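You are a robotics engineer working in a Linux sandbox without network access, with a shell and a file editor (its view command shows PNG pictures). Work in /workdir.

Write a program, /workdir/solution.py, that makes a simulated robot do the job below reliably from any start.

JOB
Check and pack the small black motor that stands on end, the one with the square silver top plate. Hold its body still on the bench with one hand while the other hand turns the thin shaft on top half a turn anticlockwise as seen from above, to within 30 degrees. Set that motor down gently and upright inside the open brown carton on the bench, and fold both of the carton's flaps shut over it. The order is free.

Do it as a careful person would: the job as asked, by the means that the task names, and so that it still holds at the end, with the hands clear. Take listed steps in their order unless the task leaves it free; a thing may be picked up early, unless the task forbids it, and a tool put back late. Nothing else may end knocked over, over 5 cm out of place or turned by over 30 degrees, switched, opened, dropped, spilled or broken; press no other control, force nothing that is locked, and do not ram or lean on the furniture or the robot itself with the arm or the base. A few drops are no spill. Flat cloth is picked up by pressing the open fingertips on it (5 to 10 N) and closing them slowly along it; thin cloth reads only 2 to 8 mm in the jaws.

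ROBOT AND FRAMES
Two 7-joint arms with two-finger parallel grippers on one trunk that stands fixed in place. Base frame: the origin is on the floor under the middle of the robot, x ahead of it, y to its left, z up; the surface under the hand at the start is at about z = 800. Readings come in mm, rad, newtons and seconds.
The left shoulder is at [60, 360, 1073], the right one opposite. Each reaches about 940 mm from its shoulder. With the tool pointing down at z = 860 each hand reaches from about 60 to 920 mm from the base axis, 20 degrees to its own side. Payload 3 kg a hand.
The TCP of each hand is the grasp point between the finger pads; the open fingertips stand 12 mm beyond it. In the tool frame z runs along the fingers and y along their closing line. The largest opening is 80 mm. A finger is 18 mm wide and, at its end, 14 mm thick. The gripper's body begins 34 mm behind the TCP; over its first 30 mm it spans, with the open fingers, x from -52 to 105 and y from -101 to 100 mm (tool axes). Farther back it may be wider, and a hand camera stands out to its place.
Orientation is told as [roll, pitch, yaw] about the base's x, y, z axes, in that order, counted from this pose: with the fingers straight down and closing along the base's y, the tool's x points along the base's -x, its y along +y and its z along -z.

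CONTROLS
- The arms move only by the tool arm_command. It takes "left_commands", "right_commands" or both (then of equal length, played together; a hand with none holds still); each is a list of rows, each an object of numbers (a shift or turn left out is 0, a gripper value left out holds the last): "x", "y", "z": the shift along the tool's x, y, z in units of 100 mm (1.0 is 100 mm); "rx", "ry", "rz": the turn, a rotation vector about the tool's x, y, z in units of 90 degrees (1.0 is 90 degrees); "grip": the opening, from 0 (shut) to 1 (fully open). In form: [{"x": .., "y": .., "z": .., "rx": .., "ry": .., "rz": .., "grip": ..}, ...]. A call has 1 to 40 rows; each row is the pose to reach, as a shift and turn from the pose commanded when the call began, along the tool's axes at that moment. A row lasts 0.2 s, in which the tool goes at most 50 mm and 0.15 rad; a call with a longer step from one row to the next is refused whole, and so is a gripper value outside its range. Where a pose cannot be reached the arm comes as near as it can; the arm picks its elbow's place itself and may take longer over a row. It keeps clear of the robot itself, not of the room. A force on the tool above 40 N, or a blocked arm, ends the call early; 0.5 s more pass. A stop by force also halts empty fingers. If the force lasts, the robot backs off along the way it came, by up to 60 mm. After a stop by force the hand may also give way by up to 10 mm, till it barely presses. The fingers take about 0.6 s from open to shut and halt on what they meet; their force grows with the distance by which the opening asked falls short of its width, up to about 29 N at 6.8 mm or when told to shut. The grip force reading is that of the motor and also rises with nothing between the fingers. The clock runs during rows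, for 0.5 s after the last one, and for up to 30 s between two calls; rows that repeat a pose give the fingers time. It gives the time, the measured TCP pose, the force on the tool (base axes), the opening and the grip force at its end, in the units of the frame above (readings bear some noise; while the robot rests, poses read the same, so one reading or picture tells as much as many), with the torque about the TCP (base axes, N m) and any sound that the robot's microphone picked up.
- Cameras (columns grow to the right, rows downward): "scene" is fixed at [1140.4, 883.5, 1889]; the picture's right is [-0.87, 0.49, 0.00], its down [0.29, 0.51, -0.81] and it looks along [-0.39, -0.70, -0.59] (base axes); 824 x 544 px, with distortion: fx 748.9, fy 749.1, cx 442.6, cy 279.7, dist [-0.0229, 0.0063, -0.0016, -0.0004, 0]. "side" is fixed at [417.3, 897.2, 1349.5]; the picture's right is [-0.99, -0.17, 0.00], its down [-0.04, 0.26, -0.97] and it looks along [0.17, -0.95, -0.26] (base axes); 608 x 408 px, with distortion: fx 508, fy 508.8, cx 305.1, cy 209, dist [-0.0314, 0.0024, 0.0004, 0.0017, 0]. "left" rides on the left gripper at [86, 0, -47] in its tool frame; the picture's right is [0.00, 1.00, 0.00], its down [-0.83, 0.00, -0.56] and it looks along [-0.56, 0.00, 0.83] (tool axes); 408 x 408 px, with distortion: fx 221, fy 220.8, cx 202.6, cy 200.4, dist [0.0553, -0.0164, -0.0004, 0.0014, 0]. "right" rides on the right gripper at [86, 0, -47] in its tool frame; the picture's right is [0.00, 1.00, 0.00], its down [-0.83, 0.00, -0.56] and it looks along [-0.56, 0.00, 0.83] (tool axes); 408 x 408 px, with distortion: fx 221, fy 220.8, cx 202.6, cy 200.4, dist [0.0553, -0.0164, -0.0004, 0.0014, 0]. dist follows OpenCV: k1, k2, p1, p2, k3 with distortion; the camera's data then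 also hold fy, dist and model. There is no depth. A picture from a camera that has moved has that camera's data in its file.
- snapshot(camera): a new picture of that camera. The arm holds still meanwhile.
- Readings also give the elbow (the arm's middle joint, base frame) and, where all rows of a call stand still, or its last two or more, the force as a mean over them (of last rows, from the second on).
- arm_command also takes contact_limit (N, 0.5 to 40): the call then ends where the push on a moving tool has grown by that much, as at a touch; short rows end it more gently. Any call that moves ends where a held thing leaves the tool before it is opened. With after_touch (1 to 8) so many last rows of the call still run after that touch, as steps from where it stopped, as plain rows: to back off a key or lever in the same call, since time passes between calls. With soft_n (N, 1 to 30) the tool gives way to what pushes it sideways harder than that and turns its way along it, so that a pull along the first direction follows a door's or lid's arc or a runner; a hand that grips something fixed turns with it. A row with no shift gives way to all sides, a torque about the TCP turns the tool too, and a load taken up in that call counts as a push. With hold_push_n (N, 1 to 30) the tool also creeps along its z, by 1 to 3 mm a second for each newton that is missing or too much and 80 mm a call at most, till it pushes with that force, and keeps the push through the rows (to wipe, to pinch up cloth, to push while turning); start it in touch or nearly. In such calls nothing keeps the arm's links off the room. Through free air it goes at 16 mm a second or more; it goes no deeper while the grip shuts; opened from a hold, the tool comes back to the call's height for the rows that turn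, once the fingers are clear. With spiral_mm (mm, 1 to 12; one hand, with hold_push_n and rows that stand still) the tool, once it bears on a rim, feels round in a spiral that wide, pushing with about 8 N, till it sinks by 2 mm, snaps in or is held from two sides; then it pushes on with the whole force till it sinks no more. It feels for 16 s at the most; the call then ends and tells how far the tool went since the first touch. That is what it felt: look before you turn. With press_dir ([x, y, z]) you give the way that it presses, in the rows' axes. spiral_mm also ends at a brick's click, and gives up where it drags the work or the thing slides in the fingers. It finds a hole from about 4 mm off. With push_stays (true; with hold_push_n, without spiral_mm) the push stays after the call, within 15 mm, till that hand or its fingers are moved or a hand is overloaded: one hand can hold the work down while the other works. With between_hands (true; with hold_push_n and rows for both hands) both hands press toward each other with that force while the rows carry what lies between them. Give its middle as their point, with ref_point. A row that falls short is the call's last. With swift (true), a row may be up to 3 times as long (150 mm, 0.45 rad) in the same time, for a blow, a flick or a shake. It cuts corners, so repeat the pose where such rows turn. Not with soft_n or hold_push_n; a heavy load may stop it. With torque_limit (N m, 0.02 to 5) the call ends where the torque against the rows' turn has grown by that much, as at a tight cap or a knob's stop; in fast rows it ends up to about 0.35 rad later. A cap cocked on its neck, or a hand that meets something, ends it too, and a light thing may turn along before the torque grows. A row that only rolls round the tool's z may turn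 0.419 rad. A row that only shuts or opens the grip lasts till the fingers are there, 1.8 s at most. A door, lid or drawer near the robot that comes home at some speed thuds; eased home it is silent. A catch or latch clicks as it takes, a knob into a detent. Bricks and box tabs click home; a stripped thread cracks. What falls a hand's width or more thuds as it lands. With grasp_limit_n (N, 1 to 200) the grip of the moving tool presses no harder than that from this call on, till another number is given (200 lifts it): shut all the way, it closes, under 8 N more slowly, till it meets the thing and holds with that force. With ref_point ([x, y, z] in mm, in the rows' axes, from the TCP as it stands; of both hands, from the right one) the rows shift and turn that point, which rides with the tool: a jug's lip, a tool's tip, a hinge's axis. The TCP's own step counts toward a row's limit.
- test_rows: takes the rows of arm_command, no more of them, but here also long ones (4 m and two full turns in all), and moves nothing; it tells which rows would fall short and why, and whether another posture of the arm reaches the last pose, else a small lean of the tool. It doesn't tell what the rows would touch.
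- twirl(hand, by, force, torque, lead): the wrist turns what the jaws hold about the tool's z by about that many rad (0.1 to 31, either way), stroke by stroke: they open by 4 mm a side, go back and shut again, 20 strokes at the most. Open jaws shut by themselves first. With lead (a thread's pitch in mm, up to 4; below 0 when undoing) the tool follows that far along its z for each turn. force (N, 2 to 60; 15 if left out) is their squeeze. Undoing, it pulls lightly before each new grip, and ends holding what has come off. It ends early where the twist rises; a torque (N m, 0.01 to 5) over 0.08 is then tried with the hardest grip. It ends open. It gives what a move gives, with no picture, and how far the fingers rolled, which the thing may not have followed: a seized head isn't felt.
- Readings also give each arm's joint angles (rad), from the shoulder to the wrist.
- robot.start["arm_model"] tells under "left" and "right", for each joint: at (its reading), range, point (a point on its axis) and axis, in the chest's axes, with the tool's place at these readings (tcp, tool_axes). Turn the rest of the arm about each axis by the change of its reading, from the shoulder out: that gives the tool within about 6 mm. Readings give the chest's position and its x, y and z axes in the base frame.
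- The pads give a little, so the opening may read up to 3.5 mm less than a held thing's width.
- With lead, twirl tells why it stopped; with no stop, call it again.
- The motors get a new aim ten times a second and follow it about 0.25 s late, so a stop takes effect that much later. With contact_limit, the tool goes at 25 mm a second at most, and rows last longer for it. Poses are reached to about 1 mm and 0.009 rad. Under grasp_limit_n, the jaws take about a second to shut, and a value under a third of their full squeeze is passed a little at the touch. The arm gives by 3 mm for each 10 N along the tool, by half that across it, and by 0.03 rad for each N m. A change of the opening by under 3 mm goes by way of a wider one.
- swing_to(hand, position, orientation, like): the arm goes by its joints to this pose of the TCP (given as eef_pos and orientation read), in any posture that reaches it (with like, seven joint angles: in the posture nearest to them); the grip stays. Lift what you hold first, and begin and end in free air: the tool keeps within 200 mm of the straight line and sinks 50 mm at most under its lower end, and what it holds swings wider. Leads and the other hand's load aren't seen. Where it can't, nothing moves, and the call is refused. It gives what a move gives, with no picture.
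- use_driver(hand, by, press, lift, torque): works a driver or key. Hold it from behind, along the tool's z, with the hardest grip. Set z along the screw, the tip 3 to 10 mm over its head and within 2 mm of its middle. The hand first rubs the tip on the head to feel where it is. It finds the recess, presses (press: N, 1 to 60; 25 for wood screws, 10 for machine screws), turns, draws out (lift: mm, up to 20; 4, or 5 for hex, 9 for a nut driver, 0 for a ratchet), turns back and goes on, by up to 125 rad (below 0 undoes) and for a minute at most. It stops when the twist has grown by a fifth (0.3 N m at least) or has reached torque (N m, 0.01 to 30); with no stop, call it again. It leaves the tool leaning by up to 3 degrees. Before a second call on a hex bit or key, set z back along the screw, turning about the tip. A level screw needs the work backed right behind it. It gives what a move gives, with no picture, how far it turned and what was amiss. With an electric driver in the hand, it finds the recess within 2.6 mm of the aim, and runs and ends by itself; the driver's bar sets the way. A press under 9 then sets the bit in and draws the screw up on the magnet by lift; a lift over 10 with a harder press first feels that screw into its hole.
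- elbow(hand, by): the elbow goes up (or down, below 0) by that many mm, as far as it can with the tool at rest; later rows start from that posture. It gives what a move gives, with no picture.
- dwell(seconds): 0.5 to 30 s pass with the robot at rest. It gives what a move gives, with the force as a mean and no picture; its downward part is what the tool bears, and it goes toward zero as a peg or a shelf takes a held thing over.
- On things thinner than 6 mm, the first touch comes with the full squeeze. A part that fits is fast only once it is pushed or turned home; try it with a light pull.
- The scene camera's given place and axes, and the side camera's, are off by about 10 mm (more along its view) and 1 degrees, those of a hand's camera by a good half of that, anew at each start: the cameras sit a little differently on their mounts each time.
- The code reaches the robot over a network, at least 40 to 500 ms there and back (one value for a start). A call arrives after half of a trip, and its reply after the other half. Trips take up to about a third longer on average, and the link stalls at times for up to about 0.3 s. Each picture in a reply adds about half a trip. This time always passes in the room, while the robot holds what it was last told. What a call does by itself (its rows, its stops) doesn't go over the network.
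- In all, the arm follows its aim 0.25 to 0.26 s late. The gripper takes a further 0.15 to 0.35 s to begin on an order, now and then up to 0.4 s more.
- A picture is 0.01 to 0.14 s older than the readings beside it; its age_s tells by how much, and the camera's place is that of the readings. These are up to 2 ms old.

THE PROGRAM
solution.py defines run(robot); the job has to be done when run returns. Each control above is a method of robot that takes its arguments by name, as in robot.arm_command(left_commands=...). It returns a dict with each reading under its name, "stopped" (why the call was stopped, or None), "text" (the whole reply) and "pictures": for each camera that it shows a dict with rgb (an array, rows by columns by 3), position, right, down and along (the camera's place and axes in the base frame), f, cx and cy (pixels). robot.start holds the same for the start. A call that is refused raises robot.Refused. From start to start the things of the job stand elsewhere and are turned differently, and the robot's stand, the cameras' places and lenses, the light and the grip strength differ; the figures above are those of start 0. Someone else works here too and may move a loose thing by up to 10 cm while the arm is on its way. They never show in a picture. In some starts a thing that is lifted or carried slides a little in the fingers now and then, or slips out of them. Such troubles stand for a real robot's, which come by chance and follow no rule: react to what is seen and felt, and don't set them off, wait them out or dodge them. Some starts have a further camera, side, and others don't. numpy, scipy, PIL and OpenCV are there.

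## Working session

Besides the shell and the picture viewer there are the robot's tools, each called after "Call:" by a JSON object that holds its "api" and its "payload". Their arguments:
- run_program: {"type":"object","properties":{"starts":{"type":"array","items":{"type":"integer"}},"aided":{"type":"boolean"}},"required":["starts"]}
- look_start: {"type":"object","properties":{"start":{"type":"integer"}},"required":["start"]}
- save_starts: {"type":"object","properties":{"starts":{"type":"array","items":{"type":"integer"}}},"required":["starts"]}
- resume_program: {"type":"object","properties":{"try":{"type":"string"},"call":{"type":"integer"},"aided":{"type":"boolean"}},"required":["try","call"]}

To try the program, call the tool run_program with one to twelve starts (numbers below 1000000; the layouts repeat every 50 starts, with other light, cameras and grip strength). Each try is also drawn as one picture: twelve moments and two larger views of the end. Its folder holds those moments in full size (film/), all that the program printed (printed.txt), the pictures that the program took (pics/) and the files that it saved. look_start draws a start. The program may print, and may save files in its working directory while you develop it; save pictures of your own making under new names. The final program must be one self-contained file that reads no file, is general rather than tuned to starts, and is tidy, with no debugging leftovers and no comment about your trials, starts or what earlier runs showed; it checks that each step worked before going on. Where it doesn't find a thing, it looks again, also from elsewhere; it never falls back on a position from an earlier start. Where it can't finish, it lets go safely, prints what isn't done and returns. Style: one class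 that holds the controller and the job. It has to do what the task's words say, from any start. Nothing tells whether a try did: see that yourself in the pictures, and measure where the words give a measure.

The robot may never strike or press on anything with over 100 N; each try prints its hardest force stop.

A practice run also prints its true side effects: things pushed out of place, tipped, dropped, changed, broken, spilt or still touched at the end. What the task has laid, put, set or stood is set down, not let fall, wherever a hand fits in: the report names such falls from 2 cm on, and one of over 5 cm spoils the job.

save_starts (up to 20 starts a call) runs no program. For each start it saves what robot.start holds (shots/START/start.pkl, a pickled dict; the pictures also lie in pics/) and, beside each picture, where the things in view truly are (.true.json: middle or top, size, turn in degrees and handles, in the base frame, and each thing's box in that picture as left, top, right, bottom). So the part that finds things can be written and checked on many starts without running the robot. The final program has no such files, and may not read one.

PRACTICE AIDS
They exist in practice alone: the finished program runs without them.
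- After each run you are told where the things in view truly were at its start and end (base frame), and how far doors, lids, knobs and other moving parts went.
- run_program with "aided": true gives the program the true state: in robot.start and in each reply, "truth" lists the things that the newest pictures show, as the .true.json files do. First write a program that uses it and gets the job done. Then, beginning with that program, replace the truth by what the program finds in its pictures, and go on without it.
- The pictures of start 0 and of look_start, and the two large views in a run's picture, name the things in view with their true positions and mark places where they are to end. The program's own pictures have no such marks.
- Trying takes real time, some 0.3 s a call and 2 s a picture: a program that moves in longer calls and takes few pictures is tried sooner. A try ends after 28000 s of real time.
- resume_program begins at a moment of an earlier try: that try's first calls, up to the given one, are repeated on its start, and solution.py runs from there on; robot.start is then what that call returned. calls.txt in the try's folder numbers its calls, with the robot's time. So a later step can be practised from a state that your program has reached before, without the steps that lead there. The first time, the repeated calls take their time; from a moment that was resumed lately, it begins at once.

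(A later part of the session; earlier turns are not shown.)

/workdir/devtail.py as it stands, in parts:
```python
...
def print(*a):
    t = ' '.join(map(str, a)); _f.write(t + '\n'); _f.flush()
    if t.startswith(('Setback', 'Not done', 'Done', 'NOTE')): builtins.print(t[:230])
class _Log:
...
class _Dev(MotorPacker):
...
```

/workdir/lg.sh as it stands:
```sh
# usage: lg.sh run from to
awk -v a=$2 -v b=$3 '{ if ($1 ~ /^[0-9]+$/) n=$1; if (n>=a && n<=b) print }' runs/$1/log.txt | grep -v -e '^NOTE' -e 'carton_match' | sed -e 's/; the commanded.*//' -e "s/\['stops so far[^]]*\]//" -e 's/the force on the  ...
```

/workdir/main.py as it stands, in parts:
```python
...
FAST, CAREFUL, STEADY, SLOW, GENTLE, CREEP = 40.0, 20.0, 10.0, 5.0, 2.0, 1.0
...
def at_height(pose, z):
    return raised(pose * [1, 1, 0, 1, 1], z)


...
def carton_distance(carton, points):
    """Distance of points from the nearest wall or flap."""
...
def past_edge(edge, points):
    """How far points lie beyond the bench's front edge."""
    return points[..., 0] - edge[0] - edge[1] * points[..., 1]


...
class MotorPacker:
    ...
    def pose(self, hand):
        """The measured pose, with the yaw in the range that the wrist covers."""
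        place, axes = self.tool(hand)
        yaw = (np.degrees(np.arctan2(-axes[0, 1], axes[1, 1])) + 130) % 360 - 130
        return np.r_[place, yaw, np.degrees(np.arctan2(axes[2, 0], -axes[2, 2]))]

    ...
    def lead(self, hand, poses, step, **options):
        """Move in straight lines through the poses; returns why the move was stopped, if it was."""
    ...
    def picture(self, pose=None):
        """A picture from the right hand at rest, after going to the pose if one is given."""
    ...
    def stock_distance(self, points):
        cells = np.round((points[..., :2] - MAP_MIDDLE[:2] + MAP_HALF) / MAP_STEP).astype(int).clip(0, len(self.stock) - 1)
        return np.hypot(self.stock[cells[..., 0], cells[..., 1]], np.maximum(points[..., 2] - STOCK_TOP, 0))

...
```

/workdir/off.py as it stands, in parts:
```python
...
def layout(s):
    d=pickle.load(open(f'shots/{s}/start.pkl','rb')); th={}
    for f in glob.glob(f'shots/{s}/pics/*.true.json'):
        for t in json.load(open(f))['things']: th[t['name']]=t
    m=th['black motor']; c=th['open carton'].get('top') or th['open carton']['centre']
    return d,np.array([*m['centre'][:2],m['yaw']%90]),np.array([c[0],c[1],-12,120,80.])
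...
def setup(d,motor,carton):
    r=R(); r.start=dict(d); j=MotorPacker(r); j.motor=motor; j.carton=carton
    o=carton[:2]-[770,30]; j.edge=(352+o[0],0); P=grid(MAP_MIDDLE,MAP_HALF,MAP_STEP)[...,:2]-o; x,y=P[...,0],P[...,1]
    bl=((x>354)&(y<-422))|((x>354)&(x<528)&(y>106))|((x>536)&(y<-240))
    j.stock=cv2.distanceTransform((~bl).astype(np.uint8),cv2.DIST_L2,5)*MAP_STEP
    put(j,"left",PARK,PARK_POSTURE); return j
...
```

View /workdir/v/a.png

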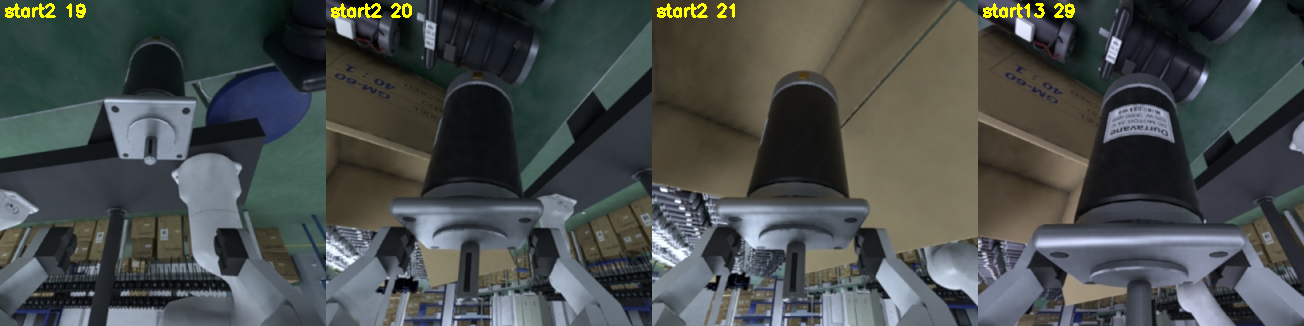

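```bash
cd /workdir && for r in runs/01[3678]_*; do echo $r $(grep -E 'arm_c r .*gap 6[4-7].* 5 \[' $r/log.txt | sed 's/,//g' | awk '{printf "%s ",$7}'); done | column -c 200; for r in 014_start4 015_start19; do echo == $r; ls runs/$r; cut -c1-200 runs/$r/printed.txt | head -60; done
```

```text
== 014_start4
calls.txt
film
film.png
log.txt
pics
pics.pkl
printed.txt
solution.py
start [ 4.880e+02 -2.214e+02  9.475e+02 -1.340e+01 -1.000e-01] [487.0, -221.0, 862.0] 134.0 0 0.0 [-0.01, -0.23, 0.1] [0.0, 0.05, -0.01] 9.5
0 [ 4.879e+02 -2.215e+02  9.476e+02  1.640e+01 -1.000e-01] [487.0, -221.0, 863.0] 134.0 0 30.0 [0.66, 3.32, 0.0] [0.03, -0.04, -0.01] 9.5
1 [ 4.876e+02 -2.213e+02  9.476e+02  4.650e+01  1.000e-01] [487.0, -222.0, 863.0] 134.0 0 61.1 [0.36, 3.72, -0.01] [0.06, 0.01, -0.02] 9.5
2 [ 4.877e+02 -2.211e+02  9.477e+02  7.670e+01  1.000e-01] [487.0, -222.0, 863.0] 134.0 0 92.4 [-2.51, 4.01, -0.2] [0.03, 0.03, -0.03] 9.4
3 [ 4.875e+02 -2.213e+02  9.476e+02  1.064e+02  1.000e-01] [487.0, -222.0, 863.0] 134.0 0 128.9 [-2.49, 1.17, 0.11] [0.02, -0.06, -0.02] 9.1
4 [ 487.3 -221.4  947.5  136.6    0. ] [487.0, -222.0, 863.0] 134.0 0 159.3 [-2.91, 0.59, -0.12] [0.08, 0.06, 0.0] 9.1
5 [ 4.872e+02 -2.216e+02  9.475e+02  1.667e+02 -2.000e-01] [487.0, -222.0, 863.0] 134.0 0 189.6 [-3.07, 0.75, -0.09] [0.02, -0.05, -0.01] 9.1
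open [ 4.881e+02 -2.215e+02  9.484e+02  1.664e+02 -1.000e-01] [487.0, -222.0, 862.0] 134.0 0 189.3 [0.01, 0.12, 0.04] [-0.01, 0.0, -0.02] 28.2
== 015_start19
calls.txt
film
film.png
log.txt
pics
pics.pkl
printed.txt
solution.py
start [ 539.6 -267.3 1153.3   87.9  -17.3] [540.0, -268.0, 1090.0] -92.0 0 178.7 [-0.08, -0.16, -11.46] [0.01, -0.03, 0.03] 66.0
{'name': 'black motor', 'centre': [540.0, -268.0, 1090.0], 'size': [66.0, 66.0, 125.0], 'yaw': -92.0, 'tilt': 0, 'foot_top_z': [1028.0, 1153.0]}bash: column: command not found
```

```bash
cd /workdir && for r in runs/01[3678]_*; do echo -n "${r#runs/}: $(grep -E 'arm_c r .*gap 6[4-7].* 5 \[' $r/log.txt | sed 's/,//g' | awk '{printf "%s ",$7}'); "; done; echo; cat runs/015_start19/log.txt | cut -c1-200 | head; tail -30 runs/015_start19/solution.py; tail -5 runs/015_start19/calls.txt | cut -c1-200; sh lg.sh 013_start16 81 98 150
```

```text
013_start16: 925.6] 926.2] ; 013_start19: 929.4] ; 013_start3: 936.0] ; 013_start33: 924.8] ; 013_start38: 922.4] 922.3] 922.6] 923.0] 922.7] ; 013_start4: 926.6] ; 016_start15: 926.2] ; 016_start16: 925.7] ; 016_start19: 932.2] ; 016_start33: 925.9] ; 016_start38: 926.6] ; 016_start4: 926.6] ; 017_start13: 925.6] ; 017_start17: 926.3] ; 017_start2: 937.9] ; 017_start23: 926.5] ; 017_start24: 926.3] ; 017_start30: 926.5] ; 018_start54: 926.6] ; 018_start66: 929.1] ; 018_start69: 932.4] ; 018_start75: 929.4] ; 018_start79: 926.4] ; 018_start89: 931.8] ; 
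1 dwell [0.18, 0.04, 0.22] [-0.08, -0.16, -11.46] [0.01, -0.03, 0.03] 
2 snap 0 [540.0, -268.0, 1090.0] -92.0 [770.0, 30.0, 804.0] 78.0
    def plan(self, hand, *a, **k):
        t = time.process_time(); r = super().plan(hand, *a, **k)
        if r:
            m = self.margins(hand, r[0][:, None], r[1][None], **k)[1][0]; o = np.argsort(m)[:5]
            print('    plan', hand, round(time.process_time() - t, 1), 's', [(int(i), round(m[i])) for i in o], r[0].round().tolist(), r[1].round(2).tolist())
        else: print('    plan', hand, 'NONE')
        return r
def run(robot):
    global _f
    _f = open('log.txt', 'w'); log = _Log(robot)
    try: _Dev(log).run()
    finally: pickle.dump(log.pics, open('pics.pkl', 'wb'))
def run(robot):
    global _f
    _f = open('log.txt', 'w'); log = _Log(robot)
    import pickle
    st=dict(robot.start); st['arm_model']=ARM; log.start=st
    j=_Dev(log)
    def look(tag):
        j.picture(); t=log.truth
        builtins.print(tag, j.pose('right').round(1), t['black motor'].get('centre'), t['black motor'].get('yaw'), t['black motor'].get('tilt'), t['black motor shaft'].get('now'), j.reading['right_mean force'], j.reading['right_wrist_torque'], j.reading['right_finger_gap'])
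    look('start')
    if j.reading['right_finger_gap']<20:
        for k in range(6):
            j.command('right',[{'rz':-a/90} for a in (5,10,15,20,25,30)]); look(k)
        j.grip('right',.35); look('open')
    else:
        builtins.print(log.truth['black motor'])
    pickle.dump(log.pics, open('pics.pkl', 'wb'))
ARM={'left': {'at': [0.28274, -0.31765, 0.14957, 1.82527, 0.0466, 1.63049, 0.42778], 'range': [[-2.86234, 2.86234], [-1.72788, 1.72788], [-2.86234, 2.86234], [0.10472, 3.03687], [-2.86234, 2.86234], [-0.57596, 3.12414], [-3.64774, 2.07694]], 'point': [[60.0, 360.0, 0.0], [60.0, 360.0, 0.0], [-34.8, 387.5, 300.2], [36.2, 354.1, 325.7], [378.9, 193.6, 430.8], [378.9, 193.6, 430.8], [459.0, 157.1, 323.8]], 'axis': [[0.0, 0.0, -1.0], [0.279, 0.9603, 0.0], [0.2999, -0.0871, -0.95], [0.4118, 0.9101, 0.0465], [-0.9083, 0.4141, -0.0597], [0.4148, 0.9099, 0.0], [0.0, 0.0, 1.0]], 'slides': [False, False, False, False, False, False, False], 'tcp': [459.0, 157.1, 223.8], 'tool_axes': [[-1.0, 0.0, 0.0], [0.0, 1.0, 0.0], [0.0, 0.0, -1.0]]}, 'right': {'at': [0.19967, -0.32969, 0.16301, 1.68128, 0.05411, 1.78565, 0.36565], 'range': [[-2.86234, 2.86234], [-1.72788, 1.72788], [-2.86234, 2.86234], [0.10472, 3.03687], [-2.86234, 2.86234], [-0.57596, 3.12414], [-3.64774, 2.07694]], 'point': [[60.0, -360.0, 0.0], [60.0, -360.0, 0.0], [-40.3, -380.3, 299.0], [32.6, -351.9, 325.3], [364.9, -219.9, 487.7], [364.9, -219.9, 487.7], [447.1, -188.4, 380.7]], 'axis': [[0.0, 0.0, 1.0], [-0.1984, 0.9801, 0.0], [-0.3173, -0.0642, 0.9461], [-0.3463, 0.9366, -0.0526], [0.9124, 0.3493, 0.2132], [-0.3576, 0.9339, 0.0002], [0.0, 0.0002, -1.0]], 'slides': [False, False, False, False, False, False, False], 'tcp': [447.1, -188.4, 280.7], 'tool_axes': [[-1.0, 0.0, 0.0], [0.0, 1.0, 0.0002], [0.0, 0.0002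, -1.0]]}}
124 273.7 s arm_command
125 278.9 s arm_command
126 283.2 s arm_command
127 284.4 s dwell
128 284.6 s snapshot
81 snap 17 [584.0 -285.0 1092.0] 114.0 [770.0 30.0 804.0] 78.0
82 r 178.8 [640.3 -161.2 1151.3] [0.007 -0.218 1.99] F [0.2 0.2 -11.0] T [0.0 -0.02 -0.07] gap 66.0  6 
83 r 184.7 [689.8 -45.8 1153.1] [-0.002 -0.22 1.991] F [-1.1 -0.3 -11.7] T [-0.01 0.01 0.0] gap 66.0  6 
84 dwell [0.01 -0.32 0.07] [0.45 -0.01 -11.44] [-0.03 -0.01 -0.01] 
85 snap 18 [689.0 -45.0 1095.0] 114.0 [770.0 30.0 900.0] 78.0
86 r 190.9 [721.9 -40.0 1054.1] [-0.002 -0.22 2.0] F [-0.4 -0.1 -11.4] T [-0.03 -0.02 0.03] gap 66.0  6 
87 r 192.1 [721.6 -39.7 1049.4] [0.0 -0.22 1.99] F [-0.6 -0.3 -12.7] T [0.0 0.02 -0.02] gap 66.0  6 ["stopped in row 2 (right hand): TOUCH
Setback: the right hand was stopped: stopped in row 2 (right hand): TOUCH
88 r 196.9 [587.0 -286.2 1153.4] [0.0 -0.213 1.989] F [0.6 -0.9 -11.8] T [0.01 0.0 0.02] gap 66.0   
89 r 201.7 [443.6 -370.3 937.0] [0.0 -0.216 1.574] F [0.8 0.3 -11.7] T [-0.03 0.0 0.0] gap 66.0   
90 r 203.9 [441.2 -369.8 925.6] [-0.002 -0.216 1.574] F [-0.7 1.1 -9.0] T [0.05 0.02 0.0] gap 66.0  5 ["stopped in row 8 (right hand): TOUCH
91 dwell [0.05 -0.14 -0.02] [-0.31 -0.17 -10.11] [0.02 -0.01 0.01] 
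92 r 206.2 [441.2 -369.9 925.6] [-0.002 -0.218 1.574] F [-1.4 0.3 -3.1] T [0.07 -0.05 0.0] gap 66.0   
93 dwell [-0.06 -0.02 0.03] [-1.36 -0.61 -3.84] [0.0 -0.06 0.01] 
94 r 208.4 [441.2 -369.9 925.6] [-0.002 -0.218 1.574] F [-1.6 0.2 -4.4] T [0.02 -0.06 -0.02] gap 66.0   
95 dwell [-0.33 0.17 -0.1] [-1.35 -0.32 -3.89] [0.0 -0.03 0.0] 
96 r 210.5 [441.4 -369.7 925.6] [0.0 -0.216 1.574] F [-1.0 -0.7 -0.8] T [0.03 -0.04 0.01] gap 66.0   
97 dwell [0.12 -0.14 0.22] [-1.83 -1.18 -0.52] [0.05 -0.06 -0.02] 
98 r 214.3 [441.4 -369.5 925.8] [0.002 -0.215 1.572] F [0.4 0.1 -0.2] T [0.02 0.02 0.03] gap 79.6   
```

```bash
cd /workdir && cat > probe.py <<'EOF'
def run(robot):
    global _f
    _f = open('log.txt', 'w'); log = _Log(robot)
    st=dict(robot.start); st['arm_model']=ARM; log.start=st
    j=_Dev(log); j.cast=np.ones(3)
    def look(tag):
        j.picture(); t=log.truth['black motor']
        builtins.print(tag, j.reading['t'], j.pose('right').round(1)[:3], round(j.pose('right')[2]-t['centre'][2]-60,1), t.get('tilt'), j.reading['right_finger_gap'], '; ', end='')
    look('start'); p=j.pose('right')
    for k in range(16):
        goal=at_height(p,1120)+[0,60*(k%2),0,0,0]
        for _ in range(4):
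            s=j.lead('right',[goal],SLOW/2,contact_limit=6)
            if not s: break
            builtins.print('STOP',j.reading['t'],s[28:60],end=' ')
        look(k)
        if j.reading['right_finger_gap']<50: break
EOF
cat main.py devtail.py probe.py arm.txt > solution.py; tail -c 100 solution.py; python3 -c "import solution"; grep -n -B3 -A3 'gap 6[56].*' runs/018_start89/log.txt | grep -E '^[0-9]+.[0-9]+ (arm_c r|dwell)' | sed 's/, / /g' | cut -c1-110 | head -8
```

```text
 [447.1, -188.4, 280.7], 'tool_axes': [[-1.0, 0.0, 0.0], [0.0, 1.0, 0.0002], [0.0, 0.0002, -1.0]]}}
143-92 arm_c r 202.0 [333.4 -178.1 922.1] [0.002 -0.365 1.906] F [-0.6 0.1 -0.3] T [0.01 0.01 -0.01] gap 79.6 
144-93 arm_c r 203.0 [335.5 -177.7 922.3] [0.002 -0.365 1.906] F [0.7 0.0 -0.4] T [0.03 0.01 -0.01] gap 79.6 q
145:94 arm_c r 205.0 [334.6 -177.9 922.4] [0.003 -0.365 1.904] F [-3.5 -2.7 0.8] T [-0.11 0.14 0.02] gap 65.8 
146:95 arm_c r 207.1 [334.3 -177.8 935.7] [-0.002 -0.368 1.907] F [0.0 0.5 -11.1] T [-0.01 0.04 -0.02] gap 65.
147-96 dwell [-0.05 -0.11 0.07] [-0.09 0.43 -11.52] [0.05 0.0 0.01] 
148:97 arm_c r 211.3 [334.0 -175.8 1150.6] [-0.002 -0.361 1.906] F [-0.2 0.8 -12.1] T [0.01 0.02 0.03] gap 65.
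149:98 arm_c r 214.7 [551.5 -289.4 1153.0] [0.005 -0.365 1.854] F [-0.1 0.2 -10.7] T [0.01 0.02 0.02] gap 65.8
150-99 dwell [0.16 0.4 0.03] [0.32 0.0 -11.58] [0.04 0.03 0.03] 
```

Call:
{"api": "resume_program", "payload": {"try": "017_start2", "call": 95, "aided": true}}

```text
start 2: the program ran to its end; ended at 325 s after 53 calls; force stops 0; side effects: motor is still touched; picture: runs/019_start2/film.png
truly, at the start (base frame, mm): black motor middle [383.0, -304.0, 862.0], turned 166.0 degrees; black motor shaft middle [383.0, -304.0, 940.0], turned to 0.0 degrees (shut 0.0, open 360.0); open carton top [770.0, 30.0, 804.0], turned 78.0 degrees; open carton back flap middle [587.0, 69.0, 1066.0], turned to 120.1 degrees (shut 0.0, open 190.0); open carton front flap middle [905.0, 1.0, 1075.0], turned to 80.0 degrees (shut 0.0, open 190.0)
truly, at the end (base frame, mm): black motor middle [381.0, -245.0, 1051.0], turned 166.0 degrees; black motor shaft middle [382.0, -246.0, 1128.0], turned to 180.4 degrees (shut 0.0, open 360.0); open carton top [770.0, 30.0, 804.0], turned 78.0 degrees; open carton back flap middle [587.0, 69.0, 1066.0], turned to 120.1 degrees (shut 0.0, open 190.0); open carton front flap middle [905.0, 1.0, 1075.0], turned to 80.0 degrees (shut 0.0, open 190.0); brake motor middle [441.0, -470.0, 849.0], turned -180.0 degrees; brake motor middle [623.0, -288.0, 849.0], turned -1.0 degrees; brake motor middle [630.0, -396.0, 849.0], turned -3.0 degrees; brake motor middle [442.0, -574.0, 849.0], turned -179.0 degrees; brake motor middle [625.0, -504.0, 849.0], turned 1.0 degrees
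truly, parts that move: black motor shaft turns from 0 (shut) to 360 (open) degrees: 0 at the start, 0 to 180.5 on the way, 180.4 at the end; open carton back flap turns from 0 (shut) to 190 (open) degrees: 120.1 at the start, 120.1 to 120.1 on the way, 120.1 at the end; open carton front flap turns from 0 (shut) to 190 (open) degrees: 80 at the start, 80 to 80 on the way, 80 at the end
start 200.0 [ 381.8 -304.9  933.9] -1.1 0 65.9 ; STOP 213.1 d): the force on the tool change 0 219.0 [ 381.6 -305.1 1120.5] 3.5 0 65.8 ; 1 226.0 [ 381.9 -245.1 1119.5] 3.5 0 65.8 ; 2 232.9 [ 382.  -304.6 1120.2] 4.2 0 65.8 ; STOP 236.7 d): the force on the tool change 3 240.8 [ 381.2 -245.9 1120.3] 10.3 0 65.8 ; 4 247.7 [ 382.7 -304.  1120.1] 10.1 0 65.8 ; 5 254.6 [ 381.4 -244.9 1120.1] 11.1 0 65.8 ; 6 261.6 [ 381.8 -304.6 1119.8] 10.8 0 65.8 ; 7 268.5 [ 381.8 -245.2 1119.8] 10.8 0 65.8 ; 8 275.3 [ 381.7 -305.2 1120.1] 10.1 0 65.8 ; 9 282.4 [ 382.5 -245.1 1120.4] 10.4 0 65.8 ; 10 289.3 [ 381.  -305.  1120.3] 10.3 0 65.8 ; 11 296.5 [ 381.6 -244.6 1120.1] 10.1 0 65.8 ; 12 303.5 [ 382.5 -305.1 1120.1] 11.1 0 65.8 ; 13 310.6 [ 381.4 -244.5 1119.9] 10.9 0 65.8 ; 14 317.6 [ 382.3 -304.5 1119. ] 10.0 0 65.8 ; 15 324.4 [ 381.3 -245.7 1121.2] 10.2 0 65.8 ;
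```

Call:
{"api": "resume_program", "payload": {"try": "018_start89", "call": 96, "aided": true}}

```text
start 89: the program ran to its end; ended at 336 s after 52 calls; force stops 0; side effects: motor is still touched; picture: runs/020_start89/film.png
truly, at the start (base frame, mm): black motor middle [335.0, -179.0, 862.0], turned -162.0 degrees; black motor shaft middle [335.0, -179.0, 940.0], turned to 0.0 degrees (shut 0.0, open 360.0); open carton top [720.0, 30.0, 804.0], turned 78.0 degrees; open carton back flap middle [537.0, 69.0, 1066.0], turned to 120.1 degrees (shut 0.0, open 190.0); open carton front flap middle [855.0, 1.0, 1075.0], turned to 80.0 degrees (shut 0.0, open 190.0)
truly, at the end (base frame, mm): black motor middle [335.0, -119.0, 1054.0], turned -161.0 degrees; black motor shaft middle [335.0, -120.0, 1132.0], turned to 170.6 degrees (shut 0.0, open 360.0); open carton top [720.0, 30.0, 804.0], turned 78.0 degrees; open carton back flap middle [537.0, 69.0, 1066.0], turned to 120.1 degrees (shut 0.0, open 190.0); open carton front flap middle [855.0, 1.0, 1075.0], turned to 80.0 degrees (shut 0.0, open 190.0); brake motor middle [391.0, 154.0, 849.0], turned 180.0 degrees; brake motor middle [573.0, -288.0, 849.0], turned -1.0 degrees; brake motor middle [391.0, -470.0, 849.0], turned -180.0 degrees
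truly, parts that move: black motor shaft turns from 0 (shut) to 360 (open) degrees: 0 at the start, -8.5 to 170.6 on the way, 170.6 at the end; open carton back flap turns from 0 (shut) to 190 (open) degrees: 120.1 at the start, 120.1 to 120.1 on the way, 120.1 at the end; open carton front flap turns from 0 (shut) to 190 (open) degrees: 80 at the start, 80 to 80 on the way, 80 at the end
start 209.4 [ 334.2 -178.   935.6] -0.4 0 65.9 ; 0 227.3 [ 334.7 -179.3 1118.6] -0.4 0 65.9 ; 1 234.6 [ 333.1 -117.7 1120.2] 0.2 0 65.9 ; 2 241.8 [ 335.4 -177.4 1121.7] -0.3 0 65.9 ; 3 248.9 [ 333.5 -118.5 1120.3] 0.3 0 65.9 ; 4 255.9 [ 335.4 -177.1 1118.2] 0.2 0 65.9 ; 5 263.0 [ 332.8 -118.5 1119.8] -0.2 0 65.9 ; 6 270.1 [ 333.3 -179.1 1121.7] -0.3 0 65.9 ; 7 277.3 [ 335.  -117.4 1119.6] -0.4 0 65.9 ; 8 284.6 [ 334.6 -177.7 1120.5] -0.5 0 65.9 ; 9 291.6 [ 334.  -117.7 1118.7] -0.3 0 65.9 ; STOP 293.2 ): the force on the tool changed 10 299.8 [ 334.7 -178.1 1119.9] 5.9 0 65.9 ; 11 307.1 [ 334.2 -118.9 1119.6] 4.6 0 65.9 ; 12 314.1 [ 335.1 -178.7 1120.3] 5.3 0 65.9 ; 13 321.4 [ 333.5 -117.3 1119.9] 4.9 0 65.9 ; 14 328.8 [ 334.3 -178.  1120.8] 4.8 0 65.9 ; 15 336.0 [ 335.  -118.3 1119. ] 5.0 0 65.9 ;
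```

```bash
cd /workdir && for r in 018_start66 016_start19 018_start69; do grep -E '^[0-9]+ dwell .*-11\.[0-9]+\] \[-?0\.[0-9]+, -?0' runs/$r/log.txt | cut -c1-80 | head -3; echo; done
```

```text
95 dwell [0.26, -0.12, 0.0] [0.01, 0.02, -11.5] [0.01, 0.03, 0.0] 
98 dwell [-0.08, 0.13, 0.25] [-0.09, -0.17, -11.36] [-0.01, 0.01, 0.03] 
103 dwell [-0.16, -0.21, -0.16] [-0.08, 0.18, -11.55] [-0.01, 0.01, 0.0] 

74 dwell [0.19, -0.21, -11.8] [-0.03, -0.09, -0.33] [0.04, -0.02, 0.0] 
170 dwell [-0.07, 0.18, -0.01] [0.08, -0.39, -11.49] [-0.04, -0.01, 0.02] 
173 dwell [0.36, -0.13, -0.07] [0.48, 0.05, -11.69] [0.01, 0.03, 0.01] 

49 dwell [-0.08, -0.06, -11.54] [-0.2, -0.31, -0.14] [0.0, -0.01, 0.0] 
144 dwell [-0.01, 0.32, -11.6] [0.25, -0.09, -0.2] [-0.01, 0.01, 0.0] 
248 dwell [0.14, 0.26, -0.25] [-0.08, -0.2, -11.7] [0.0, -0.02, 0.0] 
```

```bash
cd /workdir && cat > t12.py <<'EOF'
import glob,re,numpy as np
from off import *
for r in sorted(glob.glob('runs/01[3678]_*')):
    prev=None; held=False
    for l in open(r+'/log.txt'):
        if re.search(r'gap 6[1-7]',l): held=True
        m=re.match(r'(\d+) snap \d+ (\[.*?\]) (\S+) (\[.*?\])',l)
        if m:
            p=np.array(eval(m.group(2))); c=eval(m.group(4))
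            if prev is not None and not held and np.linalg.norm(p-prev)>15 and p[2]<864:
                d,motor,carton=layout(int(r.split('start')[1])%50); j=setup(d,motor,carton); q=np.r_[p[:2],850]
                print(r[5:],prev[:2],p[:2],round(np.linalg.norm(p-prev)),'stock',j.stock_distance(q).round(),'carton',carton_distance(carton,q).round(),'edge',past_edge(j.edge,q).round())
            prev=p; held=False
S=[]
for s in range(40):
    d,motor,carton=layout(s); j=setup(d,motor,carton); q=np.r_[motor[:2],850]; S.append([j.stock_distance(q),carton_distance(carton,q),past_edge(j.edge,q),*(motor[:2]-carton[:2]+[770,30])])
print(np.percentile(S,[0,50,100],axis=0).round())
EOF
python3 t12.py
```

```text
013_start38 [ 362. -147.] [ 311. -123.] 56 stock 132.0 carton 185.0 edge 59.0
013_start4 [ 487. -222.] [ 447. -291.] 80 stock 84.0 carton 267.0 edge 45.0
013_start4 [ 447. -291.] [ 448. -291.] 15 stock 84.0 carton 266.0 edge 46.0
016_start15 [ 401. -301.] [ 380. -259.] 47 stock 115.0 carton 161.0 edge 78.0
016_start16 [ 439. -369.] [ 442. -286.] 83 stock 96.0 carton 196.0 edge 90.0
016_start19 [ 505. -159.] [ 465. -123.] 54 stock 141.0 carton 113.0 edge 113.0
016_start4 [ 487. -221.] [ 503. -276.] 57 stock 84.0 carton 219.0 edge 101.0
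017_start13 [ 414. -346.] [ 435. -288.] 62 stock 106.0 carton 171.0 edge 83.0
017_start17 [ 438. -234.] [ 406. -325.] 96 stock 100.0 carton 249.0 edge 54.0
018_start69 [ 441. -235.] [ 478. -161.] 83 stock 102.0 carton 101.0 edge 126.0
018_start75 [ 437. -238.] [ 441. -320.] 82 stock 100.0 carton 222.0 edge 89.0
[[  56.   74.   31.  383. -370.]
 [  98.  195.   84.  436. -271.]
 [ 165.  290.  164.  516. -151.]]
```

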